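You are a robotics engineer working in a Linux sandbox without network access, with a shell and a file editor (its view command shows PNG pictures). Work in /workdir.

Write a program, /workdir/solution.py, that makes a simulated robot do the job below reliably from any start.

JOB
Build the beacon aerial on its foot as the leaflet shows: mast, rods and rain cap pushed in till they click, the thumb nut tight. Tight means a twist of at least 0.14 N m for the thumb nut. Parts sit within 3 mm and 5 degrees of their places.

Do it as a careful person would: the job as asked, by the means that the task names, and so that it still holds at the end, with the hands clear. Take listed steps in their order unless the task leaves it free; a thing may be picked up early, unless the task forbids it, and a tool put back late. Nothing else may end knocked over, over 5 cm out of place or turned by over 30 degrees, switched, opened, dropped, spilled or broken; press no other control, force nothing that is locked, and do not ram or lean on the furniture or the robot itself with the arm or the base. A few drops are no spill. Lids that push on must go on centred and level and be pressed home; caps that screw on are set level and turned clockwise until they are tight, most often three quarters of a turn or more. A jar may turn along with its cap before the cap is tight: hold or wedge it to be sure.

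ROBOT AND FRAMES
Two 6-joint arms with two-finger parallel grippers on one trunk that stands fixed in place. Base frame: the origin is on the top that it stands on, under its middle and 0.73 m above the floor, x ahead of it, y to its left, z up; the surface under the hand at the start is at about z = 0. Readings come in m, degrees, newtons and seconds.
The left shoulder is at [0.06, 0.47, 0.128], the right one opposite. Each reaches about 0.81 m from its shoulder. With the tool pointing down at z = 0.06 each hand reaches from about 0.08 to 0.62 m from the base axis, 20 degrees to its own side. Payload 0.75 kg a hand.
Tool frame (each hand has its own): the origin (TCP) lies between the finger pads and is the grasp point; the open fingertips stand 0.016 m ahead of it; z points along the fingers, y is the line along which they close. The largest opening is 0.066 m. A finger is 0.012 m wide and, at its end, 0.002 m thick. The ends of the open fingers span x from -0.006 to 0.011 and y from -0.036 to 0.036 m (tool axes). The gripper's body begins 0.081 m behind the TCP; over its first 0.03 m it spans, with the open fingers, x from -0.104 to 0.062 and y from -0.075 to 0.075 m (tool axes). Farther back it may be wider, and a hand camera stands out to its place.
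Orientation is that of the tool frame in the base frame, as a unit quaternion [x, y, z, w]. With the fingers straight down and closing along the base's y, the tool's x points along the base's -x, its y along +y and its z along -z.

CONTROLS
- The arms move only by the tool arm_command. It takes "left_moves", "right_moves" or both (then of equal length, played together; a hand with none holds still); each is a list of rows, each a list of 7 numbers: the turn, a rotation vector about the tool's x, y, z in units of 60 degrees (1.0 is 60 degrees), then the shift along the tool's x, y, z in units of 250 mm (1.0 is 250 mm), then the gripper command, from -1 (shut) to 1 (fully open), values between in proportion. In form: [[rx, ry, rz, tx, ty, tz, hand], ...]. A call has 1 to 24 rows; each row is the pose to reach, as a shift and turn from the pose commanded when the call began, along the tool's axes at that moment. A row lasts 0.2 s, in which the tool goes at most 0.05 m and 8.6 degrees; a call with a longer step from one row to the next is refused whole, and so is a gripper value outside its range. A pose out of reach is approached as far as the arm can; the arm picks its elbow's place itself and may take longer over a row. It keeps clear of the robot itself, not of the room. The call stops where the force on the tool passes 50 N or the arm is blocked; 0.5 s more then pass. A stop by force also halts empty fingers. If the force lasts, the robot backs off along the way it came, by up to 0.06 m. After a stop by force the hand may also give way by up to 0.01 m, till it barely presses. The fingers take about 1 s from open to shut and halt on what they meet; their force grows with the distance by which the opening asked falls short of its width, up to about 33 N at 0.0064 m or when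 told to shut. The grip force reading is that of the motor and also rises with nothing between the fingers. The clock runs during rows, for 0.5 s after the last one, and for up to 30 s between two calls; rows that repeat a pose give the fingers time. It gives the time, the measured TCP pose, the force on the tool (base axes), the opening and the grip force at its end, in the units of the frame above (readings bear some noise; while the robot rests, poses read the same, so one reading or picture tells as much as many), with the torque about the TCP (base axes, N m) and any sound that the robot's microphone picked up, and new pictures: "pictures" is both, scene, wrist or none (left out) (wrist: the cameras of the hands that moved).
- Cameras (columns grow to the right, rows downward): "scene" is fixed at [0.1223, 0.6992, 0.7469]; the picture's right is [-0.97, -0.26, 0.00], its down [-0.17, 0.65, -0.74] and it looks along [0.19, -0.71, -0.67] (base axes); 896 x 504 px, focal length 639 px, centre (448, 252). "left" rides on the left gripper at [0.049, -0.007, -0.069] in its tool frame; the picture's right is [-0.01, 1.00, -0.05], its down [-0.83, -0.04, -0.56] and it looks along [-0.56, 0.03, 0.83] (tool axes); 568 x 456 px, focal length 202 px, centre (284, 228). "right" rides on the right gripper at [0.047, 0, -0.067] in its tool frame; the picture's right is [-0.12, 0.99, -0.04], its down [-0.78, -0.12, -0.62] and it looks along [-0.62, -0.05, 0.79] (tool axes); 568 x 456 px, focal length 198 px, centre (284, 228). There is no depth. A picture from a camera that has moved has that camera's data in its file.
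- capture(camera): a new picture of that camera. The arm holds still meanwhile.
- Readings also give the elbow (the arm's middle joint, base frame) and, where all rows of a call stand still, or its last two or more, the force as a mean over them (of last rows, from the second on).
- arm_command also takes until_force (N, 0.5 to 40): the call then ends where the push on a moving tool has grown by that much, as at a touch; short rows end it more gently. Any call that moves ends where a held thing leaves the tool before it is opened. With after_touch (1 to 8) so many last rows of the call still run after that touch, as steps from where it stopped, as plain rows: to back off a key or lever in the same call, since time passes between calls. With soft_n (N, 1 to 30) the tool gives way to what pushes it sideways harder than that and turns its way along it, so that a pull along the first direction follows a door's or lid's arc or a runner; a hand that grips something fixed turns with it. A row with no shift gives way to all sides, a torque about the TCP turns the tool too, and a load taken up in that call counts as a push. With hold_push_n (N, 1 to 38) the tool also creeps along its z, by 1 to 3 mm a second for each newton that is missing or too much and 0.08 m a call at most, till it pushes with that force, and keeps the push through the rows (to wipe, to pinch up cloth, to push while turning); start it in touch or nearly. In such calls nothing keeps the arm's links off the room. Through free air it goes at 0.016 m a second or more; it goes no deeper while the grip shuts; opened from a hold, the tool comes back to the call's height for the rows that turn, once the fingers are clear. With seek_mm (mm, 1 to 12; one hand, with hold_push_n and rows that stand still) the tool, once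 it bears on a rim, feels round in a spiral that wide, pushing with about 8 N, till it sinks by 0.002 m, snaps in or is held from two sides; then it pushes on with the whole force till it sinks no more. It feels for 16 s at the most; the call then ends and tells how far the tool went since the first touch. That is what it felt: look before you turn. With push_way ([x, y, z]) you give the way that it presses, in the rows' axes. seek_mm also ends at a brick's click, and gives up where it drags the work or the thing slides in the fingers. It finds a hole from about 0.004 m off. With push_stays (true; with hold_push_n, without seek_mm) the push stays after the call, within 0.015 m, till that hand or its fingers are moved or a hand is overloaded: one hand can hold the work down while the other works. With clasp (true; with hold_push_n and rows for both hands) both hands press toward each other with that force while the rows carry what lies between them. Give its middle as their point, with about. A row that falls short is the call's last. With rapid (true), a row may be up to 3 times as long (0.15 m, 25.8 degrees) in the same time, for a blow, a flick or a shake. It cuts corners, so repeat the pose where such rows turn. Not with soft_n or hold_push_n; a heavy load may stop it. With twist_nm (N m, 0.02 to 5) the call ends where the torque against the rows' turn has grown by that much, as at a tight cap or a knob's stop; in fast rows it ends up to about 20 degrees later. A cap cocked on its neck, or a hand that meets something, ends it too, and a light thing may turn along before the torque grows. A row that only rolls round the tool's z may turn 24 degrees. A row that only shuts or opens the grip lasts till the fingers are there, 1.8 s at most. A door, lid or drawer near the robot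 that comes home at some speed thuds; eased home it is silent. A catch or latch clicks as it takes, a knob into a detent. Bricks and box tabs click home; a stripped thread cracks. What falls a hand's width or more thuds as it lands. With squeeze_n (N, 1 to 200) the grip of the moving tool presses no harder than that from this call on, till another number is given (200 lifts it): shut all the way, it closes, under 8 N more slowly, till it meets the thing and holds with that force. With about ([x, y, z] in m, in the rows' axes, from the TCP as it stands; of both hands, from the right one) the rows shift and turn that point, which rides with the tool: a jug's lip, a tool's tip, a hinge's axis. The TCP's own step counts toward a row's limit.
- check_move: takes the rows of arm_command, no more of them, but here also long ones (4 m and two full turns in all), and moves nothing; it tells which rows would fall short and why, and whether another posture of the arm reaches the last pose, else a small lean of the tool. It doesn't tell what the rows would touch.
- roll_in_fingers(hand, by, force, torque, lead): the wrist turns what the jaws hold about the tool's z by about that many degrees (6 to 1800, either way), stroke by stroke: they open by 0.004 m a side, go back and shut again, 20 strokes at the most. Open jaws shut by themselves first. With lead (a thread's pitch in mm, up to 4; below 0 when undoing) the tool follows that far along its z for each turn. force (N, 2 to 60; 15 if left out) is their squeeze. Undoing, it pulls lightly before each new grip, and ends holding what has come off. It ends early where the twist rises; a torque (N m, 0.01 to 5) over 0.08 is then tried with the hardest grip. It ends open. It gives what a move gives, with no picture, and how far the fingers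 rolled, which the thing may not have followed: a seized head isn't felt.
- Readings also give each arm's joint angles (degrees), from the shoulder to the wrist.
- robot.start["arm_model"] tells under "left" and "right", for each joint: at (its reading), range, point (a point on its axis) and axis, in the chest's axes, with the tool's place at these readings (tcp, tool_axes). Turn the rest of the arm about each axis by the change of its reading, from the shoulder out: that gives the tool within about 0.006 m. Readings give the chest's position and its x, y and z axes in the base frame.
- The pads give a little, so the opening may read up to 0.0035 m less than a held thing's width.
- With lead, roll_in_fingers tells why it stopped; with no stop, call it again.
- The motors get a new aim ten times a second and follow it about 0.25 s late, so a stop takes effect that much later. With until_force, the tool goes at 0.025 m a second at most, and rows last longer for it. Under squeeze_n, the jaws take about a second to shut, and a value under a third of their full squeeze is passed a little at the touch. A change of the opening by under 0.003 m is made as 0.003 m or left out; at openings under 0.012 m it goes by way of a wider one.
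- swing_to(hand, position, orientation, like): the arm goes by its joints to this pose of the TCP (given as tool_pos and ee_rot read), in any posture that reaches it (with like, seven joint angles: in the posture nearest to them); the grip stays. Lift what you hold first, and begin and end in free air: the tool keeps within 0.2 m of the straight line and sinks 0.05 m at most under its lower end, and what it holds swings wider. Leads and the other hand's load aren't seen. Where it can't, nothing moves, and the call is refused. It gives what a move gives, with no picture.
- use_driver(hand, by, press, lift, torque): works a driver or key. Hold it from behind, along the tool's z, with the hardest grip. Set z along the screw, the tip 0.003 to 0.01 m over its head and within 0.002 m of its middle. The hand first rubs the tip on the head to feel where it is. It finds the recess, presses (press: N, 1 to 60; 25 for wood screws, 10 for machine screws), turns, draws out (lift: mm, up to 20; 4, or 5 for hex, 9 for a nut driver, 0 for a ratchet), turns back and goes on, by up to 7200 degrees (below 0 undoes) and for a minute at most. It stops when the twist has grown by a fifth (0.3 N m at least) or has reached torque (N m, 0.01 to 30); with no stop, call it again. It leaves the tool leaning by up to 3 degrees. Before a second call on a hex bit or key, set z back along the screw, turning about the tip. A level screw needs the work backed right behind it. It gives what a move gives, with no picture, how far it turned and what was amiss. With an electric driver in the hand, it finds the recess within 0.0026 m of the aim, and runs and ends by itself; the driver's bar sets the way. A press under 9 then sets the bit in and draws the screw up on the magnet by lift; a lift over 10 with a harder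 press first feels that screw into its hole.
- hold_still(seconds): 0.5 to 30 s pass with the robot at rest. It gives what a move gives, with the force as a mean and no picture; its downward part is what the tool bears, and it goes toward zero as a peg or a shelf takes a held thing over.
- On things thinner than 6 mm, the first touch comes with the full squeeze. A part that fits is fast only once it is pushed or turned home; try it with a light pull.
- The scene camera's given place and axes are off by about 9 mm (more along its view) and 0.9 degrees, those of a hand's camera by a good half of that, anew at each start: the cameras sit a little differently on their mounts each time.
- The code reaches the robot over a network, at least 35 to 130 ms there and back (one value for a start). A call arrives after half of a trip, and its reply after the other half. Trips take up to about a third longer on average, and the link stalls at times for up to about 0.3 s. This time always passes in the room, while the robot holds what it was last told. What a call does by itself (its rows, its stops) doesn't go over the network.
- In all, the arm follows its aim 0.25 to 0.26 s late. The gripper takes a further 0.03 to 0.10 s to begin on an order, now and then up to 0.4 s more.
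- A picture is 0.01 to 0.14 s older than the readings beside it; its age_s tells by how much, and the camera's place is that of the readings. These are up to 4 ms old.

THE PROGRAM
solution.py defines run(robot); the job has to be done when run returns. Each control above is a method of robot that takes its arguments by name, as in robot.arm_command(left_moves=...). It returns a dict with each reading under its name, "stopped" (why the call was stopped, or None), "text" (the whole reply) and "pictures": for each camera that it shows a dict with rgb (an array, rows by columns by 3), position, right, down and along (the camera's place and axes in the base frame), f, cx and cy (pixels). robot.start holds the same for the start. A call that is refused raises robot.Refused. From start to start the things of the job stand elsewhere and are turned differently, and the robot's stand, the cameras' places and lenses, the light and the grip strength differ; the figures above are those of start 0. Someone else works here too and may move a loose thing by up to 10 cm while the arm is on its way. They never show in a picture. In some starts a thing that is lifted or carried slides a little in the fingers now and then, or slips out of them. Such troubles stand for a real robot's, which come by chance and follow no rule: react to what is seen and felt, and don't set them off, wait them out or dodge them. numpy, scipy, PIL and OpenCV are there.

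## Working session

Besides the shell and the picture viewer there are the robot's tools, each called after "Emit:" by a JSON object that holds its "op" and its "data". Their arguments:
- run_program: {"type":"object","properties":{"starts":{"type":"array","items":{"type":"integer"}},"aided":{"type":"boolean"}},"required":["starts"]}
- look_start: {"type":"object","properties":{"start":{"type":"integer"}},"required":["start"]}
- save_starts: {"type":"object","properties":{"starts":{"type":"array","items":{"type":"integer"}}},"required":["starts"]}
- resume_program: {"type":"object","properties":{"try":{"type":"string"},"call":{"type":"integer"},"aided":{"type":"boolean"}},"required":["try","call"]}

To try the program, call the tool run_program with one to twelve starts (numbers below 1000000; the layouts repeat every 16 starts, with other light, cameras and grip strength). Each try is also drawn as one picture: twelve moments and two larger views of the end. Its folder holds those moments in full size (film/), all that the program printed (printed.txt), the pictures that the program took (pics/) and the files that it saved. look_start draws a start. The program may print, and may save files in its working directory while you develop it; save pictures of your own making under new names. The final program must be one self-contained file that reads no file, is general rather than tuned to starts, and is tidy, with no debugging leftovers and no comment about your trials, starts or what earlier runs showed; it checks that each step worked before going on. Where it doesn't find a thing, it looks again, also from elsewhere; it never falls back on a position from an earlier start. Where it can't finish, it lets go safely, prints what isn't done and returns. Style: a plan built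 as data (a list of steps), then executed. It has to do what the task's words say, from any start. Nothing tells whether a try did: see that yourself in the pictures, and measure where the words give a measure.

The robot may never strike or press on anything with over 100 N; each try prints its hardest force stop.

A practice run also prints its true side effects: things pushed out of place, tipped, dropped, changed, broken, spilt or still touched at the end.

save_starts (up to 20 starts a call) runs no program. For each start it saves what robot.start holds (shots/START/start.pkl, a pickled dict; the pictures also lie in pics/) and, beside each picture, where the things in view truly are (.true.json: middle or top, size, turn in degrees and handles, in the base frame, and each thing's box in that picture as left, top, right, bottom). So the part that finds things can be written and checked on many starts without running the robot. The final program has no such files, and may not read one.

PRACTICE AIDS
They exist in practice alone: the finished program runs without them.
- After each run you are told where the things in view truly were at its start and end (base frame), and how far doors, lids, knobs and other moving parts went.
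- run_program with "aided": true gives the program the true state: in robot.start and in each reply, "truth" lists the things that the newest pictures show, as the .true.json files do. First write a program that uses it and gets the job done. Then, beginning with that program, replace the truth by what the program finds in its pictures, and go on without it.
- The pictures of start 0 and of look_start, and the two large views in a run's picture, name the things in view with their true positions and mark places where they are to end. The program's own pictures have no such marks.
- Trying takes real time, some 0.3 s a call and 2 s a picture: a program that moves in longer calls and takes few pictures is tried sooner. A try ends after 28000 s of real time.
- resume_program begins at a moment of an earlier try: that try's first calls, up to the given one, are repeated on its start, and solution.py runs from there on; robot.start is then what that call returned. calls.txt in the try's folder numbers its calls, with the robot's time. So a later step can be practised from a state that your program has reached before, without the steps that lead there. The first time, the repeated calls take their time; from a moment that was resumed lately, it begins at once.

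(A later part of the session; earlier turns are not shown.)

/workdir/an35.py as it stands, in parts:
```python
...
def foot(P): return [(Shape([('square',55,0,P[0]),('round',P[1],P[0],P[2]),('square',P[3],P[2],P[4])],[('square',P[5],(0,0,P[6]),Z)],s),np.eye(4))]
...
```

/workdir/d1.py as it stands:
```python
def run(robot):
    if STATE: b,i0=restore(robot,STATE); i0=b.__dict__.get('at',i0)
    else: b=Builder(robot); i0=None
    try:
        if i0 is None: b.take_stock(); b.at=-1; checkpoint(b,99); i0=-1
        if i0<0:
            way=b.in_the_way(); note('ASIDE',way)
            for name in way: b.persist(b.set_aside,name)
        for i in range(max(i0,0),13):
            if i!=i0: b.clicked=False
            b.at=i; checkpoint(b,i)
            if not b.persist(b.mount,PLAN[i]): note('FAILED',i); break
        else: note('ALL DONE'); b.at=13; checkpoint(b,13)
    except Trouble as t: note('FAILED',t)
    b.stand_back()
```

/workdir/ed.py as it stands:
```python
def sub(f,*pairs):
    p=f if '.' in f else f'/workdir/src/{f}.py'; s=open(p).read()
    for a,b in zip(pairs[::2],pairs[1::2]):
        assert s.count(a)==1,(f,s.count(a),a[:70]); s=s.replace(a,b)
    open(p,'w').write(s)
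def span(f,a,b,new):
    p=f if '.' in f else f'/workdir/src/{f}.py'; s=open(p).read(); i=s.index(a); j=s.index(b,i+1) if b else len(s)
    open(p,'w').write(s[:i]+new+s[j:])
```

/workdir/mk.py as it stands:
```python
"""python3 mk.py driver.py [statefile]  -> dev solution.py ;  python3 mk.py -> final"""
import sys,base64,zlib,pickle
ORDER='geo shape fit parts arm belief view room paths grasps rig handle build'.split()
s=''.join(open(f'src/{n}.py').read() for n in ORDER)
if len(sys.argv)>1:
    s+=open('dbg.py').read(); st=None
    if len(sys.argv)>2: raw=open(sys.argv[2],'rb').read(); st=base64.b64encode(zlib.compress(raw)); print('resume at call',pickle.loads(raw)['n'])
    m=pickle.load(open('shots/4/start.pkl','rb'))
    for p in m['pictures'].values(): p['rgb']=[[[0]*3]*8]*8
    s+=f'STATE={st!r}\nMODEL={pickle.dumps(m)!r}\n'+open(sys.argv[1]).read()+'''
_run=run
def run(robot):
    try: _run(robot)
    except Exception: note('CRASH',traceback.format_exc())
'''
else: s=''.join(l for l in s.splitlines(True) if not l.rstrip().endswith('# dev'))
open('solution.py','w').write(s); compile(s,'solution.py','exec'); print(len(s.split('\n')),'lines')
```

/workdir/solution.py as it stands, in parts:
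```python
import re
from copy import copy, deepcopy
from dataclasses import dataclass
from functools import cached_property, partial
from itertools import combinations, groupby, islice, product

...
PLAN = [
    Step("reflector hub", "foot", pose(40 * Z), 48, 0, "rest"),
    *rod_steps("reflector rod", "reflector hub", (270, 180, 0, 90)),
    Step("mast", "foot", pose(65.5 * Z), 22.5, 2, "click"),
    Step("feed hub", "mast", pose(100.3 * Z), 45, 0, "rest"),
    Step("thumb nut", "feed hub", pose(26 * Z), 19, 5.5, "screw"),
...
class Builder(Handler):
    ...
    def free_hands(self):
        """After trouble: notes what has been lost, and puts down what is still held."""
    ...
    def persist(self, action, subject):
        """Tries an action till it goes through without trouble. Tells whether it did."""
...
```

```bash
cd /workdir && sed -n 620,1200p solution.py
```

```text
    def put(self, name, value, covariance):
        if name not in self.slots:
            self.slots[name] = slice(len(self.covariance), len(self.covariance) + len(covariance))
            self.covariance = np.pad(self.covariance, (0, len(covariance)))
        self.values[name] = value
        self.loosen(name, covariance, keep=0)

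    def rest(self, name, place, slack):
        """Takes a thing to rest on something level, within about slack (mm) of a place."""
        level = spread([slack, slack, 0.2], [0.1, 0.1, min(2 * slack, 10)])
        self.put(name, place, carried(level, pose(axes=place[:3, :3].T)))

    def adopt(self, name, sightings):
        """Starts afresh on a loose thing from its sightings, the best of them first."""
        place = sightings[0].place
        if is_rod(name):
            self.put(name, place, spread(10, 6))
        else:
            rest = self.resting(name, tilt_of(name, place), not has_fallen(name, place))
            (x, y), grip = place[:2, 0 if abs(rest[2, 2]) > 0.9 else 2], apply(place, GRIP_HEIGHTS[name] * self.mm * Z)
            self.rest(name, pose(grip * [1, 1, 0]) @ spun(np.arctan2(y, x)) @ rest, 30)
            self.loosen(name, spread([0, 0, 4], [1.5, 1.5, 0]) * (name == "mast"))
        for sighting in sightings:
            if sighting.support > 0:
                self.moved(sighting.view.arm)
                self.learn(sighting.view.arm, name, sighting.fit, 30)
        if is_rod(name):
            self.ground(name)

    def ground(self, name):
        """Takes a rod whose sleeve seems all but on the table to lie on it."""
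        (_, radius, *ends), (*up, height) = ROD[-1], self[name][2]
        point = min((end * self.mm * Z for end in ends), key=lambda point: point @ up)
        gap, rates = height + point @ up - radius * self.mm, np.zeros((1, len(self.covariance)))
        rates[0, self.slots[name]] = np.r_[up, np.cross(point, up)]
        if gap < 0.004:
            self.correct(rates, [-gap], 1 / (rates @ self.covariance @ rates.T + 0.0002 ** 2))

    def loosen(self, name, covariance, keep=1.0):
        slot = self.slots[name]
        self.covariance[slot] *= keep
        self.covariance[:, slot] *= keep
        self.covariance[slot, slot] += covariance

    def tool(self, arm):
        """Where the tool truly is."""
        errors = self[arm.side]
        bent = arm.read @ inverse(arm.forward(arm.angles)) @ arm.forward(arm.angles + errors[:6])
        return pose(errors[6:9]) @ bent @ pose(axes=turn(errors[9:])) @ nudge(self[f"{arm.side} drift"])

    def angles(self, arm, tool):
        """The joint readings at which the tool truly has that pose."""
        errors = self[arm.side]
        hand = pose(axes=turn(errors[9:])) @ nudge(self[f"{arm.side} drift"])
        return arm.solve(pose(-errors[6:9]) @ tool @ inverse(hand)) - errors[:6]

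    def camera(self, arm):
        return self.tool(arm) @ arm.mount

    def moved(self, arm):
        """Forgets the local part of the arm's error by as much as it has moved since its last picture."""
        gone, name = twist(inverse(self.seen_from[arm.side]) @ arm.read), f"{arm.side} drift"
        keep = 0.97 * np.exp(-norm(gone[:3]) / 0.25 - norm(gone[3:]) / 1.2)
        self.values[name] = keep * self[name]
        self.loosen(name, (1 - keep ** 2) * self.DRIFT, keep)
        self.seen_from[arm.side] = arm.read

    def error_rates(self, arm, place):
        """How the pose in the arm's camera of what rests at a place changes with each estimate of the arm's errors."""
        rates, carry = np.zeros((6, len(self.covariance))), -adjoint(inverse(place) @ self.tool(arm))
        rates[:, self.slots[arm.side]] = np.c_[carry @ arm.rates(arm.angles), carry[:, :3] @ arm.read[:3, :3].T, carry[:, 3:]]
        rates[:, self.slots[f"{arm.side} drift"]] = carry
        return rates

    def in_view(self, arm, name):
        """The thing's pose in the arm's camera, and how that changes with each estimate."""
        held = arm.holds == name
        seen = inverse(arm.mount if held else self.camera(arm)) @ self[name]
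        rates = self.error_rates(arm, self[name]) * (not held)
        rates[:, self.slots[name]] = np.eye(6)
        rates[:3, self.slots["size"]] = inverse(seen)[:3, 3:] / self["size"]
        return seen, rates

    def doubt(self, arm, name):
        """Covariance of the thing's pose in the arm's camera."""
        rates = self.in_view(arm, name)[1]
        return rates @ self.covariance @ rates.T

    def learn(self, arm, name, found, limit=np.inf):
        """Takes in a fit, unless it is too far from what was expected."""
        guess, rates = self.in_view(arm, name)
        spin = nearest_spin(name, found.frame, guess)
        information = adjoint(spin).T @ found.information @ adjoint(spin) * 30 / (30 + found.count)
        seen = pose(found.frame[:3, 3] * self["size"] / found.size, found.frame[:3, :3]) @ spin
        surprise = -twist(inverse(seen) @ guess)
        weight = information @ np.linalg.inv(np.eye(6) + (self.doubt(arm, name) + spread(0.08, 0.08)) @ information)
        if surprise @ weight @ surprise > limit:
            return False
        self.correct(rates, surprise, weight)
        return True

    def correct(self, rates, surprise, weight):
        gain = self.covariance @ rates.T @ weight
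        self.covariance -= gain @ rates @ self.covariance
        self.covariance = (self.covariance + self.covariance.T) / 2
        for key in self.values:
            step = gain[self.slots[key]] @ surprise
            self.values[key] = self[key] @ nudge(step) if self[key].ndim == 2 else self[key] + step


CELL = 0.0015
TABLE = np.stack(np.meshgrid(np.arange(-0.08, 0.72, CELL), np.arange(-0.64, 0.6, CELL), [0], indexing="ij"), -1)[:, :, 0]
LEAFLET = np.array([(0, -0.21, 0), (0, 0.21, 0), (0.107, 0.21, 0.265), (0.107, -0.21, 0.265)])


class View:
    """A picture from a hand's camera, with the arm as it stood."""

    def __init__(self, belief, arm, data):
        self.belief, self.arm, self.picture, self.seen = belief, copy(arm), Picture(data), {}
        Fingers(arm.width).cover(self.picture, inverse(arm.mount))
        pixels = self.pixels(TABLE[60:400:6, 160:700:6]).reshape(-1, 2)
        shown = pixels[self.picture.shows(pixels)]
        self.wood = np.median(self.picture.colours(shown) if len(shown) else self.picture.rgb[0], 0)

    @property
    def camera(self):
        return self.belief.camera(self.arm)

    def pixels(self, points):
        return self.picture.pixels(apply(inverse(self.camera), points))

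    def tinted(self, colour, pixels):
        red, green, blue = np.moveaxis(np.log((self.picture.colours(pixels) + 4) / (self.wood + 4)), -1, 0)
        tints = np.stack([np.maximum(red, blue), red - blue, red + blue - 2 * green], -1)
        ranges = [TINTS[each] for each in colour.split(" or ")]
        return np.any([((least < tints) & (tints < most)).all(-1) for least, most in ranges], 0)

    def match(self, points, directions, colours, turns):
        """How well (%) a level outline and its colour patches fit, for each heading and every second cell of the table."""
        pixels = self.pixels(TABLE + Z * np.median(points[:, 2]))
        shown = self.picture.shows(pixels)
        fields = {colour: cv2.dilate(np.uint8(self.tinted(colour, pixels) & shown), None) for colour in colours}
        fields.update(enumerate(nearness(edge_gaps(self.picture.colours(pixels), shown), 1.5)))
        margin, (rows, columns) = int(norm(points[:, :2]).max() / CELL) + 2, shown.shape
        fields = {key: np.pad((250 * field).astype(np.uint16), margin) for key, field in fields.items()}

        def mean_under(spots, heading, keys):
            cells = np.rint(apply(spun(heading), spots)[:, :2] / CELL).astype(int) + margin
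            return sum(fields[key][row:row + rows:2, column:column + columns:2]
                       for (row, column), key in zip(cells, keys)) / np.float32(250 * len(cells))

        def scores(heading):
            fits = [mean_under(spots, heading, [colour] * len(spots)) for colour, spots in colours.items()]
            return mean_under(points, heading, slant_of(apply(spun(heading), directions) * [1, -1, 0])) * np.prod(fits, 0)

        return np.array([np.uint8(100 * scores(heading)) for heading in turns])

    def likely_places(self, kind, tilt):
        """The poses on the table at which such a thing fits best at that tilt."""
        shape, rest = self.belief.shape(kind), self.belief.resting(kind, tilt, tilt == tilts(kind)[0])
        colours = {colour: apply(rest, spots * self.belief.mm) for colour, spots in patches(kind, rest).items()}
        eye, height = apply(inverse(rest), 20 * Z), np.vstack(list(colours.values()))[0, 2]
        points, directions = shape.edges(eye, 0.012 if kind == "foot" else 0.0035)
        keep = ~shape.hides(eye, points)
        points, directions = apply(rest, points), directions @ rest[:3, :3].T
        keep &= (np.abs(points[:, 2] - height) < 0.0065) & (np.abs(directions[:, 2]) < 0.8) & (points[:, 0] < 0.06)
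        turns = rad(headings(kind, tilt, 5))
        scores = self.match(points[keep], directions[keep], colours, turns)
        best, places = scores.max(0), []
        while best.max() > 25 and len(places) < 60:
            row, column = np.unravel_index(best.argmax(), best.shape)
            places.append(pose(TABLE[2 * row, 2 * column]) @ spun(turns[scores[:, row, column].argmax()]) @ rest)
            cv2.circle(best, (int(column), int(row)), 3, 0, -1)
        return sorted(places, key=lambda place: -self.likeness(kind, inverse(self.camera) @ place))

    def colouring(self, kind, frame):
        """The share of a thing's patches that show their colour. The mast hides half of its own."""
        shares = [self.tinted(colour, self.picture.pixels(apply(frame, spots * self.belief.mm))).mean()
                  for colour, spots in patches(kind, self.camera @ frame).items()]
        return min(np.mean(shares) * (2 if kind == "mast" else 1), 1)

    def likeness(self, kind, frame):
        points, normals = outline(self.picture, self.belief.shape(kind), frame)
        nearness = self.picture.nearness(self.picture.pixels(points), slant_of(normals), 2.5)
        return nearness.sum() / (len(points) + 5) + 0.35 * self.colouring(kind, frame)

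    def doubt(self, place, other):
        """Covariance, for another view, of a pose that has been seen from here alone."""
        ray = np.r_[apply(inverse(place), self.camera[:3, 3]), 0, 0, 0]
        rates = self.belief.error_rates(self.arm, place) - self.belief.error_rates(other.arm, place)
        return spread(2, 3) + np.outer(ray, ray) * 0.025 ** 2 + rates @ self.belief.covariance @ rates.T

    def is_clear(self, kind, place, bodies):
        """Whether such a thing would be in plain view at a place: neither behind nor right before any of the bodies."""
        back = inverse(self.camera)
        points = 1.1 * apply(back @ place, self.belief.shape(kind).edges(X, 0.005)[0] * [0.4, 0.4, 1])
        blockers = [(shape, back @ frame) for shape, frame in bodies]
        return norm(points).min() < 0.55 and visible(self.picture, points, blockers).mean() > 0.7

    def sight(self, kind, place, source):
        """Fits such a thing near a place that the source view suggests."""
        found = fit(self.picture, self.belief.shape(kind), inverse(self.camera) @ place, source.doubt(place, self))
        clutter = 0.43 if is_rod(kind) else 0.58 if has_fallen(kind, place) else 0.55
        support = found.share - 0.6 * (1 - self.colouring(kind, found.frame)) - clutter
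        return Sighting(self, found, max(support, -0.1))

    def sightings(self, kind, tilt):
        """Everything in the picture that has the edges and the colour of such a thing at that tilt."""
        if (kind, tilt) not in self.seen:
            places = self.likely_places(kind, tilt)[:10 if is_rod(kind) else 3]
            self.seen[kind, tilt] = [self.sight(kind, place, self) for place in places]
        return [sighting for sighting in self.seen[kind, tilt] if sighting.support > 0]


@dataclass
class Sighting:
    """A fit in a view, and by how much it is better than one that clutter gives."""

    view: View
    fit: Fit
    support: float

    @property
    def place(self):
        return self.view.camera @ self.fit.frame


def support(sightings):
    return sum(sighting.support for sighting in sightings)


def find(kind, tilt, views, bodies):
    """Groups of sightings, one for each such thing that the views may show beside the known bodies."""
    def clear(sightings):
        return sorted((each for each in sightings if each.view.is_clear(kind, each.place, bodies)),
                      key=lambda each: -each.support)

    leads = []
    for lead in clear(sighting for view in views for sighting in view.sightings(kind, tilt)):
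        if all(norm((lead.place - other.place)[:3, 3]) > 0.012 for other in leads):
            leads.append(lead)
    groups = [clear(view.sight(kind, lead.place, lead.view) for view in views if view.is_clear(kind, lead.place, bodies))
              for lead in leads[:5]]
    return [group for group in groups if group]


def find_leaflet(views):
    """The middle of the leaflet's lower edge, with x pointing behind it."""
    points, directions = map(np.vstack, zip(*(line(LEAFLET[side - 1], LEAFLET[side], 0.025) for side in range(4))))
    shifts = np.array(list(product(np.arange(0.42, 0.75, 0.012), np.arange(-0.3, 0.3, 0.015), [0])))
    turns = rad(np.arange(-30, 31, 3))

    def score(view, heading):
        pixels, onward = (view.pixels(apply(spun(heading), points + step * directions) + shifts[:, None]) for step in (0, 0.01))
        fits = view.picture.nearness(pixels, slant_of((onward - pixels)[..., ::-1] * [1, -1]), 3)
        return np.where(view.picture.shows(pixels), fits, 0.25).sum(1)

    scores = np.array([sum(score(view, heading) for view in views) for heading in turns])
    turned, shifted = np.unravel_index(scores.argmax(), scores.shape)
    return pose(shifts[shifted]) @ spun(turns[turned])


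ARM_BASE = Shape([("square", 102, 0, 10), ("round", 110, 0, 88), ("round", 60, 0, 165)])
POLE_BASE = Shape([("round", 56, 0, 65)])
POLE = Shape([("round", 30, 0, 600)])
PARKED_HAND = Shape([("square", 85, 215, 500)])
BOARD = Shape([("square", 225, 0, 150)])
RACK_PIECE = Shape([("square", 45, 0, 20)])


def parking(arm):
    return pose((0.27, 0.52 * arm.sign, 0.25), DOWN)


class Room:
    """What the hands have to keep clear of."""

    def __init__(self, belief, arms):
        self.belief, self.arms, self.racks, self.leaflet = belief, arms, [], []
        self.fixtures = [(POLE_BASE, np.eye(4)), (POLE, pose(0.06 * Z, turn(-Y * rad(10))))]
        self.fixtures += [(ARM_BASE, pose(arm.shoulder * [1, 1, 0])) for arm in arms]

    def place_leaflet(self, edge):
        self.leaflet = [(BOARD, edge @ pose(axes=turn(Y * rad(112))) @ pose(-0.08 * X - 0.008 * Z))]

    def add_holder(self, name):
        """Notes the block or the stretch of rack under a thing."""
        place = self.belief[name]
        if name == "mast":
            self.fixtures.append((self.belief.shape("block"), pose(-Z * place[2, 3]) @ place))
        elif is_rod(name):
            heading = spun(np.arctan2(place[1, 2], place[0, 2]))
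            self.racks += [(RACK_PIECE, pose(apply(place, along * Z) * [1, 1, 0]) @ heading) for along in (0.1, 0.19)]

    def things(self, but=()):
        held = [arm.holds for arm in self.arms]
        return [(self.belief.shape(name), self.belief[name]) for name in self.belief.things if name not in (*held, *but)]

    def bodies(self, but=()):
        return self.fixtures + self.leaflet + self.things(but)

    def clearance(self, arm, tools, opening, carrying=False, but=()):
        """The least distance from the hand, or what it carries, to anything but the table, for each pose."""
        clouds = [arm.body(tool, opening) for tool in tools]
        points, room = np.array([cloud for cloud, _ in clouds]), clouds[0][1]
        if carrying and arm.holds:
            load = apply(self.belief[arm.holds], self.belief.shape(arm.holds).edges(X, 0.006)[0])
            points, room = np.hstack([points, [apply(tool, load) for tool in tools]]), np.pad(room, (0, len(load)))
        other = next(parking(each)[:3, 3] * [1, 1, 0] for each in self.arms if each is not arm)
        bodies = self.bodies(but) + [(PARKED_HAND, pose(other + ahead * X)) for ahead in (-0.1, 0.05)]
        gaps = distances(bodies, points.reshape(-1, 3)).reshape(len(tools), -1)
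        return (gaps - room).min(1), (points[..., 2] - room).min(1)


def lift_path(shape, place, height=0.09):
    """Points that a thing passes as it is lifted from a place."""
    points = apply(place, shape.edges(X, 0.008)[0])
    return np.vstack([points + rise * Z for rise in np.linspace(0, height, 7)])


def distances(bodies, points, enough=0.1):
    gaps = np.full(len(points), enough)
    for shape, frame in bodies:
        extent = max(np.hypot(1.42 * half, high) for _, half, _, high in shape.solids)
        near = norm(points - frame[:3, 3]) < extent + enough
        if near.any():
            gaps[near] = np.minimum(gaps[near], shape.distance(apply(inverse(frame), points[near])))
    return gaps


ROW_SHIFT, ROW_TURN = 0.045, rad(8.3)


def rows_needed(poses):
    steps = np.array([twist(inverse(a) @ b) for a, b in zip(poses, poses[1:])])
    return np.maximum(norm(steps[:, :3]) / ROW_SHIFT, norm(steps[:, 3:]) / ROW_TURN)


def straight(start, end, pace=1.0):
    """Poses one row apart from start, which is left out, to end."""
    count, whole = int(rows_needed([start, end])[0] / pace) + 1, twist(inverse(start) @ end)
    return [start @ nudge(whole * (row + 1) / count) for row in range(count)]


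def sweep(arm, start, end, height, roll_at):
    """Poses from start to end by the joints, no lower than height. The wrist rolls at that share of the way, if given."""
    stops = first, last = arm.solve(start), arm.solve(end)
    if roll_at is not None:
        halt = (first + roll_at * (last - first))[:5]
        stops = first, np.r_[halt, first[5]], np.r_[halt, last[5]], last
    poses = [start]
    for a, b in zip(stops, stops[1:]):
        count = int(8.4 * rows_needed([arm.forward(angles) for angles in np.linspace(a, b, 9)]).max()) + 2
        for angles in np.linspace(a, b, count)[1:]:
            poses += straight(poses[-1], arm.raised(arm.forward(angles), height))
    return poses[1:]


def route(room, arm, start, end):
    """The lowest way up, across and down from start to end that keeps clear of everything."""
    best, most = None, -np.inf
    for height, roll_at in product((0.1, 0.14, 0.18, 0.22, 0.26, 0.3, 0.34), (None, 0.5, 0, 1)):
        over_start, over_end = arm.raised(start, height), arm.raised(end, height)
        up, down = straight(start, over_start, 0.8), straight(over_end, end, 0.6)
        across = sweep(arm, over_start, over_end, height, roll_at)
        gaps = np.minimum(*room.clearance(arm, [start, *up, *across, *down], arm.width, carrying=True))
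        places = np.array([start, *up, *across, *down])[:, :2, 3]
        needed = np.minimum(*(gaps[end] - 0.004 + 0.6 * norm(places - places[end]) for end in (0, -1)))
        spare = min((gaps - np.minimum(needed, 0.028)).min(), min(arm.ease(arm.solve(each)) + 3 for each in across) / 1000)
        if spare > most:
            best, most = up + across + down, spare
        if spare >= 0:
            break
    return best, most


@dataclass(eq=False)
class Grasp:
    """The tool's pose in a thing's frame, the thing's width there, and how well that suits the work."""

    tool: np.ndarray
    width: float
    merit: float

    @property
    def opening(self):
        return min(self.width + 0.019, OPEN)

    def fits(self, width):
        return -0.005 < width - self.width < 0.003


MIDDLE = np.array([0.3, 0, 0])
AERIAL_ROOM = 0.26


def grasps_across(along, width):
    """Grasps of a lying rod from above."""
    return [Grasp(pose(along * Z, turn(Y * rad(90 + lean))) @ spun(rad(flip)) @ pose((-0.003, 0, -depth / 1000)),
                  width, -abs(lean - 15) / 40 - flip / 300 - (depth - 8) / 25)
            for flip, lean, depth in product((0, 180), (-10, 2, 15, 28), (8, 12.5))]


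def grasps_on_end(height, width, merits):
    """Grasps of a standing thing, leaning so that the camera is low and sees under it."""
    return [Grasp(pose(height * Z, DOWN @ turn(-Y * rad(lean))) @ pose((-0.0035, 0, -0.015)), width, merit)
            for lean, merit in merits.items()]


def waist(name, mm):
    """How far along its axis a thing is gripped, and how wide it is there."""
    kind = kind_of(name)
    return GRIP_HEIGHTS[kind] * mm, 2 * max(half for _, half, _, _ in SOLIDS[kind]) * mm


def grasps_between(name, mm, low, high):
    """Grasps that keep the hand off the table with the thing at either tilt. The camera's side can lean farther."""
    height, width = waist(name, mm)
    leans = [(0, 0.6), (0, 0.55), (180, 0.4), (180, 0.45)]
    return [Grasp(pose(height * Z, turn(-Y * rad(low + share * (high - low))) @ DOWN) @ spun(rad(flip))
                  @ pose((-0.0035, 0, -depth / 1000)), width, (11 - depth) / 10)
            for (flip, share), depth in product(leans, (11, 15))]


def grasps(name, mm):
    """The grasps by which a thing is carried."""
    if is_rod(name):
        return grasps_across(*waist(name, mm))
    merits = {0: 0, 5: -0.3, 10: -0.7, 15: -1.2} if name == "thumb nut" else {0: -0.9, 15: -0.4, 30: 0, 42: -0.1}
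    return grasps_on_end(*waist(name, mm), merits)


def bearings(name, mm):
    """The grasps in which the fingers bear on a shoulder of the thing, so that they cannot slide."""
    if is_rod(name):
        return grasps_across(47 * mm, 8 * mm)
    height, width = {"mast": (101, 14), "rain cap": (32, 0)}.get(name, (13, 50))
    return grasps_on_end(height * mm, width * mm, {0: 0, 8: -0.2, 16: -0.6, 28: -1.2})


@dataclass
class Berth:
    """A pose of a thing, and the shifts from it by which the hand comes and goes."""

    place: np.ndarray
    shifts: list


@dataclass
class Hold:
    """How an arm holds a thing at a berth."""

    arm: Arm
    grasp: Grasp
    spin: np.ndarray
    roll: float
    merit: float

    def merit_with(self, other):
        return self.merit + other.merit - 0.06 * abs(self.roll - other.roll)


def lying_berth(name, place):
    rise = 0.1 if name == "mast" else 0.055
    return Berth(place, [0.008 * Z, rise / 2 * Z, rise * Z])


def best_hold(room, arm, name, grasp, berth):
    """The best turn of the hand about the thing's axis; nothing if none will do."""
    options = []
    for angle in range(0, 360, 15 if is_round(name) else 90):
        tool = berth.place @ spun(rad(angle)) @ grasp.tool
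        if tool[2, 2] < -0.55:
            tools = [tool] + [pose(shift) @ tool for shift in berth.shifts]
            postures = [arm.solve(each) for each in tools]
            ease = min(map(arm.ease, postures))
            merit = grasp.merit - 1.2 * np.exp(-ease / 8) - 2 * tool[2, 1] ** 2 - 0.1 * abs(postures[0][3])
            if ease > 0:
                options.append((merit, angle, postures[0][5], tools))
    best = None
    for merit, angle, roll, tools in sorted(options, key=lambda option: -option[0]):
        if best and merit < best.merit:
            break
        overhead = [arm.raised(tools[-1], height) for height in np.arange(tools[-1][2, 3] + 0.03, 0.2, 0.03)]
        gaps, heights = room.clearance(arm, tools + overhead, grasp.opening, but=[name])
        merit -= 2 * np.exp(-gaps.min() / 0.004) + 2 * arm.balks_near(tools + overhead)
        if gaps.min() > 0.002 and heights.min() > 0.001 and not (best and merit < best.merit):
            best = Hold(arm, grasp, spun(rad(angle)), roll, merit)
    return best


def holds(room, name, berth, choices=None):
    """The holds that will do at a berth, best first, by the grasps for carrying unless others are given."""
    choices = product(room.arms, choices or grasps(name, room.belief.mm))
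    found = (best_hold(room, arm, name, grasp, berth) for arm, grasp in choices)
    return sorted(filter(None, found), key=lambda hold: -hold.merit)


def way_out(room, name):
    """The level shift after which a thing can be lifted past its neighbours. A rod can only slide along its slot."""
    shape, place = room.belief.shape(name), room.belief[name]
    shifts = [length * way for way in ([place[:3, 2] * [1, 1, 0]] if is_rod(name) else [X, Y]) for length in (0, 0.02, -0.02)]
    gaps = [distances(room.bodies([name]), lift_path(shape, pose(shift) @ place), 0.006).min() for shift in shifts]
    return shifts[0 if name == "mast" else np.argmax(gaps)]


def free_spots(room, name, tilt, near, apart):
    """Poses at that tilt on the bare table, nearest to a point first, no nearer to the foot than apart."""
    shape, rest, foot = room.belief.shape(name), room.belief.resting(name, tilt), room.belief["foot"][:3, 3]
    bodies = room.bodies([name]) + room.racks
    centres = np.array(list(product(np.arange(0.075, 0.5, 0.025), np.arange(-0.45, 0.46, 0.025), [0])))
    centres = centres[(distances(bodies, centres) > (0.095 if name == "mast" else 0.045)) & (norm(centres - foot) > apart)]
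    for centre in centres[np.argsort(norm(centres - near))]:
        for heading in headings(name, tilt, 30):
            place = pose(centre) @ spun(rad(heading)) @ rest
            points = lift_path(shape, place)
            if points[:, 0].min() > 0.02 and distances(bodies, points, 0.03).min() > 0.022:
                yield place


@dataclass
class Carry:
    """The holds with which a thing is taken and given, and the spot on the table where it is left, if any."""

    merit: float
    take: Hold
    give: Hold
    spot: np.ndarray = None


def relays(room, name, takes, gives, spots):
    """Ways to put a thing on one of the spots, so that it can be taken from there with the grasp of one of gives."""
    def leg(ends, spot):
        pairs = ((end, best_hold(room, end.arm, name, end.grasp, lying_berth(name, spot))) for end in ends[:3])
        return next((Carry(end.merit_with(here), end, here) for end, here in pairs if here), None)

    for spot in spots:
        if all(any(norm((spot[:3, 3] - end.arm.shoulder)[:2]) < 0.7 for end in ends[:3]) for ends in (takes, gives)):
            first = leg(takes, spot)
            second = first and leg(gives, spot)
            if second:
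                yield Carry(0.5 * first.merit + second.merit - 0.5, first.take, first.give, spot)


def plan_tip(room, name, apart):
    """The best way to tip a fallen thing up by a right angle at the most, or else to move it to where that can be done."""
    place, mm = room.belief[name], room.belief.mm
    tilt = tilt_of(name, place)
    less = max(tilt - 90, 0)
    tipping = grasps_between(name, mm, less, tilt)
    takes = gives = holds(room, name, lying_berth(name, place), tipping)
    if not takes:
        takes, less = holds(room, name, lying_berth(name, place), grasps_between(name, mm, tilt - 150, tilt + 150)), tilt
        gives = [Hold(arm, tipping[0], np.eye(4), 0, 0) for arm in room.arms]
    spots = free_spots(room, name, less, place[:3, 3], apart) if takes else ()
    return max(islice(relays(room, name, takes, gives, spots), 20), key=lambda option: option.merit, default=None)


def both_ends(room, name, berth):
    choices = grasps(name, room.belief.mm)
    return [holds(room, name, end, choices) for end in (lying_berth(name, room.belief[name]), berth)]


def plan_carry(room, name, berth, choosy):
    """The best way to take a thing to a berth, or to a spot on the table where it changes hands."""
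    if has_fallen(name, room.belief[name]):
        return plan_tip(room, name, 0)
    takes, gives = both_ends(room, name, berth)
    options = [Carry(take.merit_with(give), take, give) for take, give in product(takes, gives)
               if take.arm is give.arm and take.grasp is give.grasp]
    if takes and gives and not any(option.merit > 2 * gives[0].merit - 0.8 or not choosy for option in options):
        options += islice(relays(room, name, takes, gives, free_spots(room, name, tilts(name)[0], (0.2, 0, 0), 0)), 20)
    return max(options, key=lambda option: option.merit, default=None)


def plan_aside(room, name, berth):
    """The best way to put a thing clear of the aerial, if possible where it can go straight to its berth later."""
    if has_fallen(name, room.belief[name]):
        return plan_tip(room, name, AERIAL_ROOM)
```

```bash
cd /workdir && cat src/handle.py src/build.py
```

```text
SURVEY = ((0.42, 0.42, 0), (0.4, 0.22, 0), (0.33, 0.04, 0), (0.18, 0.1, -10), (0.15, 0.25, -75), (0.2, 0.36, 0))


class Handler(Rig):
    """Finds, takes and puts down loose things."""

    def __init__(self, robot):
        super().__init__(robot)
        self.hold = None

    def views_from(self, spots, lowest):
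        """Looks down from over each (arm, x, y, heading), from as low as there is room."""
        views = []
        for arm, x, y, heading in spots:
            tools = [arm.raised(pose((x, y, 0), turn(Z * rad(heading)) @ DOWN), z) for z in np.arange(lowest, 0.3, 0.025)]
            free = (self.room.clearance(arm, tools, OPEN)[0] > 0.02) & [arm.ease(arm.solve(tool)) > 0 for tool in tools]
            if free.any():
                arm.opening = OPEN
                self.travel(arm, tools[free.argmax()])
                views.append(self.look(arm))
        return views

    def survey(self):
        return self.views_from([(arm, x, y * arm.sign, heading * arm.sign)
                                for arm, (x, y, heading) in product(self.arms, SURVEY)], 0.24)

    def close_ups(self, name, place):
        """Three views of a place. The hand stays high unless it is known where the tall mast is."""
        arm, ahead = self.arms[int(place[1] < 0)], -0.08 if name == "mast" else 0.02
        spots = [(arm, *(place + apply(spun(rad(heading)), ahead * X))[:2], heading) for heading in (-45, 0, 45)]
        return self.views_from(spots, 0.1 if "mast" in self.belief.things and name != "mast" else 0.2)

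    def locate(self, name, near, views=()):
        """Finds a thing. While in doubt, it looks closer at the best lead or near a place, then all over the table."""
        views, visited = list(views), []
        for attempt in range(7):
            groups = [group for tilt in tilts(name)[:None if attempt else 1]
                      for group in find(kind_of(name), tilt, views, self.room.things([name]))]
            groups.sort(key=support, reverse=True)
            if groups and support(groups[0]) > (0.25 if attempt else 0.45):
                note("LOCATED" if attempt else "  found", name, tilt_of(name, groups[0][0].place), groups[0][0].place[:3, 3] * 1e3, "%.2f" % support(groups[0]), attempt)  # dev
                return self.belief.adopt(name, groups[0])
            leads = [apply(group[0].place, 0.05 * Z) for group in groups if support(group) > 0] + [near]
            leads = [lead for lead in leads if all(norm((lead - place)[:2]) > 0.03 for place in visited)]
            if attempt == 2:
                views += self.survey()
            elif leads and attempt < 6:
                visited.append(leads[0])
                views += self.close_ups(name, leads[0])
        raise Trouble(f"the {name} is nowhere to be seen")

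    def approach(self, names, hold, shifts, place, loose=False):
        """Brings the open fingers to a hold at place(), looking for things on the way. Tells whether any is there."""
        arm = hold.arm

        def tool(shift):
            return pose(shift) @ place() @ hold.spin @ hold.grasp.tool

        roomy = self.room.clearance(arm, [tool(shift) for shift in shifts[1:]], OPEN, but=names)[0].min() > 0.01
        arm.opening = OPEN if roomy else hold.grasp.opening
        self.travel(arm, tool(shifts[-1]))
        for shift, within, tries, slack in ((shifts[1], 0.003, 3, 3), (shifts[0], 0.002, 3, 1), (0 * Z, 0.001, 6, 1)):
            view = self.look(arm)
            if not any([self.track(view, name, slack, loose) for name in names]):
                return False
            arm.opening = hold.grasp.opening
            self.glide(arm, tool(shift), within, tries)
        return True

    def pick(self, name, hold):
        """Takes a thing up. Tells whether it lay where it was thought to."""
        arm, belief, shifts = hold.arm, self.belief, lying_berth(name, None).shifts
        if not self.approach([name], hold, shifts, lambda: belief[name], loose=True):
            return False
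        self.set_fingers(arm, 0)
        note("grip", name, "%.1f of %.1f" % (arm.width * 1e3, hold.grasp.width * 1e3))  # dev
        if not hold.grasp.fits(arm.width):
            self.set_fingers(arm, hold.grasp.opening)
            return False
        aside, arm.holds, self.hold = way_out(self.room, name), name, hold
        belief.put(name, inverse(belief.tool(arm)) @ belief[name] @ hold.spin, spread(2, 3))
        if aside.any():
            self.steer(arm, pose(aside + 0.003 * Z) @ belief.tool(arm))
        self.steer(arm, pose(shifts[-1] + 0.005 * Z) @ belief.tool(arm))
        self.sight_load(self.look(arm))
        return True

    def sight_load(self, view):
        """Sees how the thing lies in the fingers now."""
        name, grasp = view.arm.holds, self.hold.grasp
        seen = grasp.fits(view.arm.width) and self.track(view, name, loose=True)
        if not seen or self.belief[name][:3, 2] @ grasp.tool[2, :3] < np.cos(rad(16)):
            raise Trouble(f"the {name} is not in the fingers as it was taken")

    def let_go(self, rise):
        arm = self.hold.arm
        self.belief.put(arm.holds, self.belief.tool(arm) @ self.belief[arm.holds], spread(1.5, 2))
        arm.holds = None
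        self.withdraw(self.hold, rise)

    def withdraw(self, hold, rise):
        self.set_fingers(hold.arm, hold.grasp.opening)
        self.rise(hold.arm, rise)

    def put_down(self, hold, spot, above=0.0):
        """Lowers what is held till it touches, or to about that far above the spot, and lets go."""
        arm, name, belief = hold.arm, hold.arm.holds, self.belief
        rise = lying_berth(name, spot).shifts[-1][2]

        def tool(gap):
            return pose((above + gap) * Z) @ spot @ hold.spin @ inverse(belief[name])

        self.travel(arm, tool(0.04))
        belief.loosen(name, spread(1, 1))
        self.track(self.look(arm), name, loose=True)
        self.glide(arm, tool(0.007), 0.002)
        self.push(arm, tool, 0.003, 2)
        self.let_go(rise)
        belief.rest(name, spot, 3)

    def relay(self, name, carry):
        """Takes a thing to the carry's spot, or only up if it has none. Tells whether the thing was found."""
        note("PLAN", name, carry.take.arm.side, "%.1f" % carry.merit, None if carry.spot is None else carry.spot[:3, 3] * 1e3)  # dev
        if not self.pick(name, carry.take):
            self.locate(name, self.belief[name][:3, 3])
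            return False
        if carry.spot is not None:
            self.put_down(carry.give, carry.spot)
        return True

    def fetch(self, name, berth):
        """Takes a thing up so that it can be brought to a berth, and returns the hold that it will have there."""
        choosy = True
        for _ in range(8):
            carry = plan_carry(self.room, name, berth, choosy)
            if not carry:
                self.locate(name, self.belief[name][:3, 3])
            elif self.relay(name, carry):
                if carry.spot is None:
                    return carry.give
                choosy = False
        raise Trouble(f"the {name} could not be taken up")

    def put_away(self):
        """Puts what is held on the nearest free spot."""
        arm, name = self.hold.arm, self.hold.arm.holds
        grasp = Grasp(inverse(self.belief[name]), self.hold.grasp.width, 0)
        tilt = tilt_of(name, self.belief.tool(arm) @ self.belief[name])
        for above in (0.006, 0.02):
            for spot in free_spots(self.room, name, tilt, arm.read[:3, 3], AERIAL_ROOM):
                hold = best_hold(self.room, arm, name, grasp, lying_berth(name, pose(above * Z) @ spot))
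                if hold:
                    return self.put_down(hold, spot, above)
        raise Trouble(f"there is no room to put the {name} down")


@dataclass
class Step:
    """A part, the part that takes it, its seat on that, and how it is made fast. Lengths are in mm.

    The two meet at depth before the seat. The part rests short of the seat till it is made fast.
    """

    part: str
    base: str
    seat: np.ndarray
    depth: float
    short: float
    finish: str

    def berth(self, belief):
        place = belief[self.base] @ pose(self.seat[:3, 3] * belief.mm, self.seat[:3, :3])
        if is_rod(self.part):
            return Berth(place, [0.022 * place[:3, 2], 0.025 * place[:3, 2] + 0.04 * Z])
        return Berth(place, [(max(self.depth, 20) + 18) * belief.mm * Z])


def rod_steps(kind, hub, sides):
    return [Step(f"{kind} {number}", hub, spun(rad(side)) @ pose(13.3 * X + 12.2 * Z, turn(Y * rad(90))), 12, 2, "click")
            for number, side in enumerate(sides, 1)]


PLAN = [
    Step("reflector hub", "foot", pose(40 * Z), 48, 0, "rest"),
    *rod_steps("reflector rod", "reflector hub", (270, 180, 0, 90)),
    Step("mast", "foot", pose(65.5 * Z), 22.5, 2, "click"),
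    Step("feed hub", "mast", pose(100.3 * Z), 45, 0, "rest"),
    Step("thumb nut", "feed hub", pose(26 * Z), 19, 5.5, "screw"),
    *rod_steps("dipole rod", "feed hub", (0, 90, 270, 180)),
    Step("rain cap", "feed hub", pose(26 * Z), 8, 2, "click"),
]
# Where to aim, in mm beside the seat's axis, when a part does not go in at once.
AIMS = ((0, 0), (0, 0), (0, 0), (1.5, 0), (-1.5, 0), (0, 1.5), (0, -1.5), (3, 0), (-3, 0))
PITCH = 0.001
TIGHT_TWIST, AIMED_TWIST = 0.18, 0.23


class Builder(Handler):
    """Carries out the plan."""

    def take_stock(self):
        """Finds the foot, the leaflet and all parts. Rods are numbered from the foot outward."""
        views, belief = self.survey(), self.belief
        names = sorted((step.part for step in PLAN), key=lambda name: (name != "mast", not is_rod(name)))
        self.room.place_leaflet(find_leaflet(views))
        self.locate("foot", MIDDLE, views)
        for name in names:
            self.locate(name, belief[belief.things[-1]][:3, 3], views)
            self.room.add_holder(name)
        self.room.place_leaflet(find_leaflet(views))
        for name, other in combinations(names, 2):
            if kind_of(name) == kind_of(other) and belief.from_foot(name) > belief.from_foot(other):
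                belief.swap(name, other)

    def in_the_way(self):
        """The loose parts that the growing aerial would run into or shut in."""
        later, names, rods, passing = deepcopy(self.room), [], [], []
        for step in PLAN:
            name, belief, berth = step.part, later.belief, step.berth(later.belief)
            shape, place = belief.shape(name), belief[name]
            if belief.from_foot(name) < AERIAL_ROOM:
                now, then = (holds(room, name, lying_berth(name, place)) for room in (self.room, later))
                run_into = distances(passing, lift_path(shape, place, 0)).min() < 0.012
                shut_in = distances(rods, lift_path(shape, place)).min() < 0.01
                if run_into or shut_in or now and (not then or then[0].merit < now[0].merit - 0.5):
                    names.append(name)
            if is_rod(name):
                rods.append((shape, berth.place))
                passing += [(shape, pose(shift) @ berth.place) for shift in berth.shifts]
            belief.put(name, berth.place, spread(1, 1))
        return names

    def set_aside(self, name):
        later = deepcopy(self.belief)
        for step in PLAN:
            berth = step.berth(later)
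            if step.part == name:
                break
            later.put(step.part, berth.place, spread(1, 1))
        carry = plan_aside(self.room, name, berth)
        if carry and not self.relay(name, carry):
            raise Trouble(f"the {name} has been moved")

    def offset(self, step):
        """The part's pose in the frame of its seat."""
        place = self.belief[step.part]
        for arm in self.arms:
            place = self.belief.tool(arm) @ place if arm.holds == step.part else place
        return inverse(step.berth(self.belief).place) @ place

    def is_within(self, step, gap):
        """Whether the part is in line with its seat and no more than gap (mm) short of it."""
        offset = self.offset(step)
        return norm(offset[:2, 3]) < 0.005 and -0.009 < offset[2, 3] < gap * self.belief.mm and offset[2, 2] > 0.98

    def sight_joint(self, step, arm, slack):
        """Looks at the part and at what takes it. Tells whether the part is seen."""
        belief, view = self.belief, self.look(arm)
        belief.loosen(step.part, spread(slack, slack))
        if step.base != "foot":
            belief.loosen(step.base, spread(0.2 * slack, np.multiply([0.3, 0.3, 2], slack)))
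        seen = self.sight_load(view) is None if arm.holds else self.track(view, step.part, loose=True)
        self.track(view, step.base)
        return seen

    def insert(self, step, hold):
        """Lines the held part up with its seat, pushes it in and lets go of it."""
        belief, arm, depth = self.belief, hold.arm, step.depth * self.belief.mm

        def tool(gap, aim=(0, 0)):
            return step.berth(belief).place @ hold.spin @ pose((aim[0] / 1000, aim[1] / 1000, gap)) @ inverse(belief[step.part])

        self.travel(arm, pose(step.berth(belief).shifts[-1]) @ tool(0))
        for gap, slack in ((0.016, 1), (0.01, 0.3)):
            self.sight_joint(step, arm, slack)
            self.glide(arm, tool(depth + gap), 0.002)
        for aim in AIMS:
            self.sight_joint(step, arm, 0.3)
            self.glide(arm, tool(depth + 0.007, aim), 0.002)
            gap = self.push(arm, partial(tool, aim=aim), depth, 30 if step.finish == "click" else 12)
            note("TRY", step.part, aim, "gap %.1f" % (gap * 1e3), self.clicked)  # dev
            if self.clicked or gap < (step.short + 2.5) * belief.mm:
                self.let_go(0.06)
                return self.sight_seated(step, arm)
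            self.glide(arm, tool(depth + 0.01), 0.002)
            self.sight_joint(step, arm, 1)
        raise Trouble(f"the {step.part} does not go in")

    def sight_seated(self, step, arm):
        """Looks for the part at its seat, and elsewhere if it has not stayed there."""
        place = step.berth(self.belief).place @ pose(step.short * self.belief.mm / 2 * Z)

        def is_seen():
            self.belief.put(step.part, place, spread([1, 1, 2], 1.5))
            return self.sight_joint(step, arm, 1)

        if not (is_seen() and self.is_within(step, step.depth - 3)):
            self.rise(arm, 0.03)
            if not is_seen():
                self.locate(step.part, place[:3, 3])
        report(self, "RESULT", step)  # dev

    def come_to(self, step, hold, gap):
        """Brings the open fingers to a hold on a part that is that far short of its seat."""
        shifts = lying_berth(step.part, None).shifts
        if not self.approach([step.base, step.part], hold, shifts, lambda: step.berth(self.belief).place @ pose(gap * Z)):
            raise Trouble(f"the {step.base} is not to be seen")

    def press_home(self, step):
        """Pushes on a shoulder of a part that is in but not home, with the arm that gives way least."""
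        belief, gap = self.belief, (step.short + 3) * self.belief.mm
        berth = lying_berth(step.part, step.berth(belief).place @ pose(gap * Z))

        def merit(hold):
            return hold.merit - 500 * hold.arm.give(berth.place @ hold.spin @ hold.grasp.tool, berth.place[:3, 2])

        hold = max(holds(self.room, step.part, berth, bearings(step.part, belief.mm)), key=merit, default=None)
        if not hold:
            raise Trouble(f"no hand gets at the {step.part}")
        note("PRESS", step.part, hold.arm.side)  # dev
        self.come_to(step, hold, gap)
        self.set_fingers(hold.arm, 0)
        self.push(hold.arm, lambda gap: step.berth(belief).place @ pose(gap * Z) @ hold.spin @ hold.grasp.tool, 1, 33)
        self.withdraw(hold, 0.06)
        self.sight_seated(step, hold.arm)

    def tighten(self, step):
        """Runs the nut down stroke by stroke. Tells whether it has taken the twist of a tight one."""
        belief = self.belief
        hold, first, last = plan_stroke(self.room, step.part, step.berth(belief))
        arm = hold.arm
        note("STROKE", arm.side, first, last, hold.merit)  # dev

        def tool(degrees, sink=0):
            return pose(-sink * Z) @ step.berth(belief).place @ hold.spin @ spun(-rad(degrees)) @ hold.grasp.tool

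        def grip(start, end):
            self.follow(arm, [tool(angle) for angle in sweep_angles(start, end)], arm.lead)
            for sink in (0, -0.001, -0.002):
                belief.loosen(step.base, spread(0.2, [0.3, 0.3, 2]))
                self.track(self.look(arm), step.base)
                self.glide(arm, tool(end, sink), 0.0012, 4)
                self.set_fingers(arm, 0)
                if hold.grasp.fits(arm.width):
                    return
                self.set_fingers(arm, hold.grasp.opening)
            self.rise(arm, 0.04)
            self.sight_seated(step, arm)
            raise Trouble(f"the fingers missed the {step.part}")

        self.come_to(step, hold, 0)
        at, twist_nm = 0, 0
        for _ in range(int(1.6 * 360 * step.short * belief.mm / PITCH / (last - first)) + 2):
            grip(at, first)
            lead = arm.lead
            stroke = [tool(angle, 0.0005 + PITCH * (angle - first) / 360) for angle in sweep_angles(first, last)]
            if self.follow(arm, stroke, lead, may_stop=["torque"], twist_nm=0.13)["stopped"]:
                twist_nm = self.wring(arm, step.berth(belief).place)
            note("stroke", "roll %.0f" % np.degrees(arm.angles[5]), "w %.1f" % (arm.width * 1e3), arm.force, twist_nm, truth_of("thumb nut"))  # dev
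            self.set_fingers(arm, hold.grasp.opening)
            at = min(range(first, last + 30), key=lambda angle: norm(belief.angles(arm, tool(angle)) - arm.angles))
            if twist_nm > TIGHT_TWIST:
                break
        self.withdraw(hold, 0.03)
        self.sight_seated(step, arm)
        return twist_nm > TIGHT_TWIST

    def wring(self, arm, axis):
        """Turns the gripped nut on in small steps till it takes the twist aimed at. Returns the most that it took."""
        about, most = inverse(self.belief.tool(arm)) @ axis, 0
        for _ in range(25):
            twists = []
            for degrees in (1.2, 0):
                self.play(arm, [arm.commanded @ about @ spun(-rad(degrees)) @ inverse(about)])
                twists.append(-arm.torque @ arm.read[:3, 2])
            most = max(most, np.mean(twists))
            note("wring %.2f %.2f" % tuple(twists), "roll %.1f" % np.degrees(arm.angles[5]))  # dev
            if most > AIMED_TWIST:
                break
        return most

    def mount(self, step):
        """Does what is left of a step, and checks it."""
        if not self.is_within(step, step.depth - 3):
            self.insert(step, self.fetch(step.part, step.berth(self.belief)))
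        if not self.is_within(step, step.depth - 3):
            raise Trouble(f"the {step.part} has not stayed in")
        if step.finish == "screw":
            checkpoint(self, 100)  # dev
            fast = self.tighten(step)
        else:
            if not (self.clicked if step.finish == "click" else self.is_within(step, 4.5)):
                self.press_home(step)
            fast = self.clicked or step.finish == "rest"
        if not (fast and self.is_within(step, 4.5)):
            raise Trouble(f"the {step.part} is not home")

    def free_hands(self):
        """After trouble: notes what has been lost, and puts down what is still held."""
        for arm in self.arms:
            name = arm.holds
            if not name:
                self.set_fingers(arm, min(max(arm.opening, arm.width + 0.019), OPEN))
                continue
            self.set_fingers(arm, 0)
            step = next(step for step in PLAN if step.part == name)
            if self.is_within(step, step.depth + (25 if arm.width < 0.004 else -3)):
                self.let_go(0.05)
                self.sight_seated(step, arm)
            elif arm.width < 0.004:
                self.let_go(0.02)
                self.locate(name, self.belief[name][:3, 3])
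            else:
                self.put_away()

    def persist(self, action, subject):
        """Tries an action till it goes through without trouble. Tells whether it did."""
        for attempt in range(6):
            try:
                if attempt:
                    self.free_hands()
                action(subject)
                return True
            except Trouble as trouble:
                print(f"Trouble: {trouble}.")
                note("TROUBLE", trouble); checkpoint(self, 200 + _n[0])  # dev
        return False

    def build(self, done):
        """Goes through the plan, and adds each step that has worked to done."""
        self.take_stock()
        for name in self.in_the_way():
            self.persist(self.set_aside, name)
        for step in PLAN:
            self.clicked = False
            if not self.persist(self.mount, step):
                break
            done.append(step)

    def stand_back(self):
        self.persist(lambda arms: self.free_hands(), self.arms)
        for arm in self.arms:
            self.persist(self.park, arm)


def run(robot):
    builder, done = Builder(robot), []
    try:
        builder.build(done)
    except Trouble as trouble:
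        print(f"Trouble: {trouble}.")
    builder.stand_back()
    left = [step.part for step in PLAN[len(done):]]
    print(f"Not done: {', '.join(left)}." if left else "The aerial is built.")
```

```bash
cd /workdir && sed -n 1196,1240p solution.py; python3 - <<'E'
import ast,re,builtins,collections
s=open('solution.py').read(); t=ast.parse(s)
words=collections.Counter(re.findall(r'[A-Za-z_][A-Za-z_0-9]*',s))
defs=set()
for n in ast.walk(t):
    if isinstance(n,(ast.FunctionDef,ast.ClassDef)): defs.add(n.name)
    elif isinstance(n,ast.alias): defs.add(n.asname or n.name)
    elif isinstance(n,ast.Name) and isinstance(n.ctx,ast.Store): defs.add(n.id)
    elif isinstance(n,ast.arg): defs.add(n.arg)
    elif isinstance(n,ast.Attribute) and isinstance(n.ctx,ast.Store): defs.add(n.attr)
loads={n.id for n in ast.walk(t) if isinstance(n,ast.Name) and isinstance(n.ctx,ast.Load)}
attrs={n.attr for n in ast.walk(t) if isinstance(n,ast.Attribute) and isinstance(n.ctx,ast.Load)}
print('unused',sorted(d for d in defs if d not in loads|attrs))
print('undefined',sorted(l for l in loads if l not in defs and not hasattr(builtins,l)))
# per function unused locals
for f in ast.walk(t):
    if isinstance(f,ast.FunctionDef):
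        st={n.id for n in ast.walk(f) if isinstance(n,ast.Name) and isinstance(n.ctx,ast.Store)}|{a.arg for a in ast.walk(f) if isinstance(a,ast.arg)}
        ld={n.id for n in ast.walk(f) if isinstance(n,ast.Name) and isinstance(n.ctx,ast.Load)}
        u=st-ld-{'_','self'}
        if u: print(f.name,u)
print(max(map(len,s.splitlines())))
E
grep -n "note(\|report(\|checkpoint\|_last\|truth\|# " solution.py
```

```text
def plan_aside(room, name, berth):
    """The best way to put a thing clear of the aerial, if possible where it can go straight to its berth later."""
    if has_fallen(name, room.belief[name]):
        return plan_tip(room, name, AERIAL_ROOM)
    takes, gives = both_ends(room, name, berth)
    for ends in (gives, takes):
        spots = free_spots(room, name, tilts(name)[0], room.belief[name][:3, 3], AERIAL_ROOM)
        options = list(islice(relays(room, name, takes, ends, spots), 12))
        if options:
            return max(options, key=lambda option: option.merit)
    return None


def sweep_angles(start, end):
    return np.linspace(start, end, int(abs(end - start) / 8) + 2)[1:]


def plan_stroke(room, name, berth):
    """The hold that turns a nut farthest, and the clockwise degrees from it at which a stroke begins and ends."""
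    def end(hold, sign):
        angle, before = 0, hold.roll
        while True:
            tool = berth.place @ hold.spin @ spun(-rad(angle + 8 * sign)) @ hold.grasp.tool
            angles = hold.arm.solve(tool)
            if hold.arm.ease(angles) < 0 or abs(angles[5]) > rad(148) or abs(angles[5] - before) > 1:
                return angle
            if room.clearance(hold.arm, [tool], hold.grasp.opening, but=[name])[0] < 0.001:
                return angle
            angle, before = angle + 8 * sign, angles[5]

    strokes = [(hold, end(hold, -1), end(hold, 1)) for hold in holds(room, name, berth)]
    if not strokes:
        raise Trouble(f"no hand gets at the {name}")
    return max(strokes, key=lambda stroke: stroke[2] - stroke[1] + 60 * stroke[0].merit)


class Rig:
    """Moves the hands to true poses and looks through their cameras."""

    def __init__(self, robot):
        self.robot, self.clicked = robot, False
        self.arms = [Arm(side, robot.start) for side in ("left", "right")]
        self.belief = Belief(self.arms)
        self.room = Room(self.belief, self.arms)
unused ['_', '__getitem__', 'groupby', 'run']
undefined ['refusal', 'trouble']
edges {'eye'}
hides {'eye'}
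stand_back {'arms'}
132
377:# Ranges of brightness, red over blue and both over green, as logarithms against the table's colour.
401:# The tilts from upright, in degrees, at which a part may come to rest after a fall.
1605:# Where to aim, in mm beside the seat's axis, when a part does not go in at once.
```

```bash
cd /workdir && python3 - <<'E'
from ed import *
sub('geo','import re\n','''"""Builds the beacon aerial on its foot.

PLAN lists the steps in the leaflet's order, and Builder carries them out and checks each. Things are found by
fitting their outlines to the pictures of the hands' cameras, which also tell how far the arms are from their readings.
"""

import re
''','combinations, groupby, islice','combinations, islice')
sub('build','def persist(self, action, subject):','def persist(self, action, *subjects):','action(subject)','action(*subjects)','self.persist(lambda arms: self.free_hands(), self.arms)','self.persist(self.free_hands)')
E
grep -n "persist" dbg.py d1.py; python3 mk.py && cp -r src old/src_038 && head -20 solution.py
```

```text
d1.py:8:            for name in way: b.persist(b.set_aside,name)
d1.py:12:            if not b.persist(b.mount,PLAN[i]): note('FAILED',i); break
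1866 lines
"""Builds the beacon aerial on its foot.

PLAN lists the steps in the leaflet's order, and Builder carries them out and checks each. Things are found by
fitting their outlines to the pictures of the hands' cameras, which also tell how far the arms are from their readings.
"""

import re
from copy import copy, deepcopy
from dataclasses import dataclass
from functools import cached_property, partial
from itertools import combinations, islice, product

import cv2
import numpy as np
from scipy.spatial.transform import Rotation

rad = np.radians
X, Y, Z = np.eye(3)
DOWN = np.diag([-1.0, 1.0, -1.0])
EDGE_NOISE = 0.7
```

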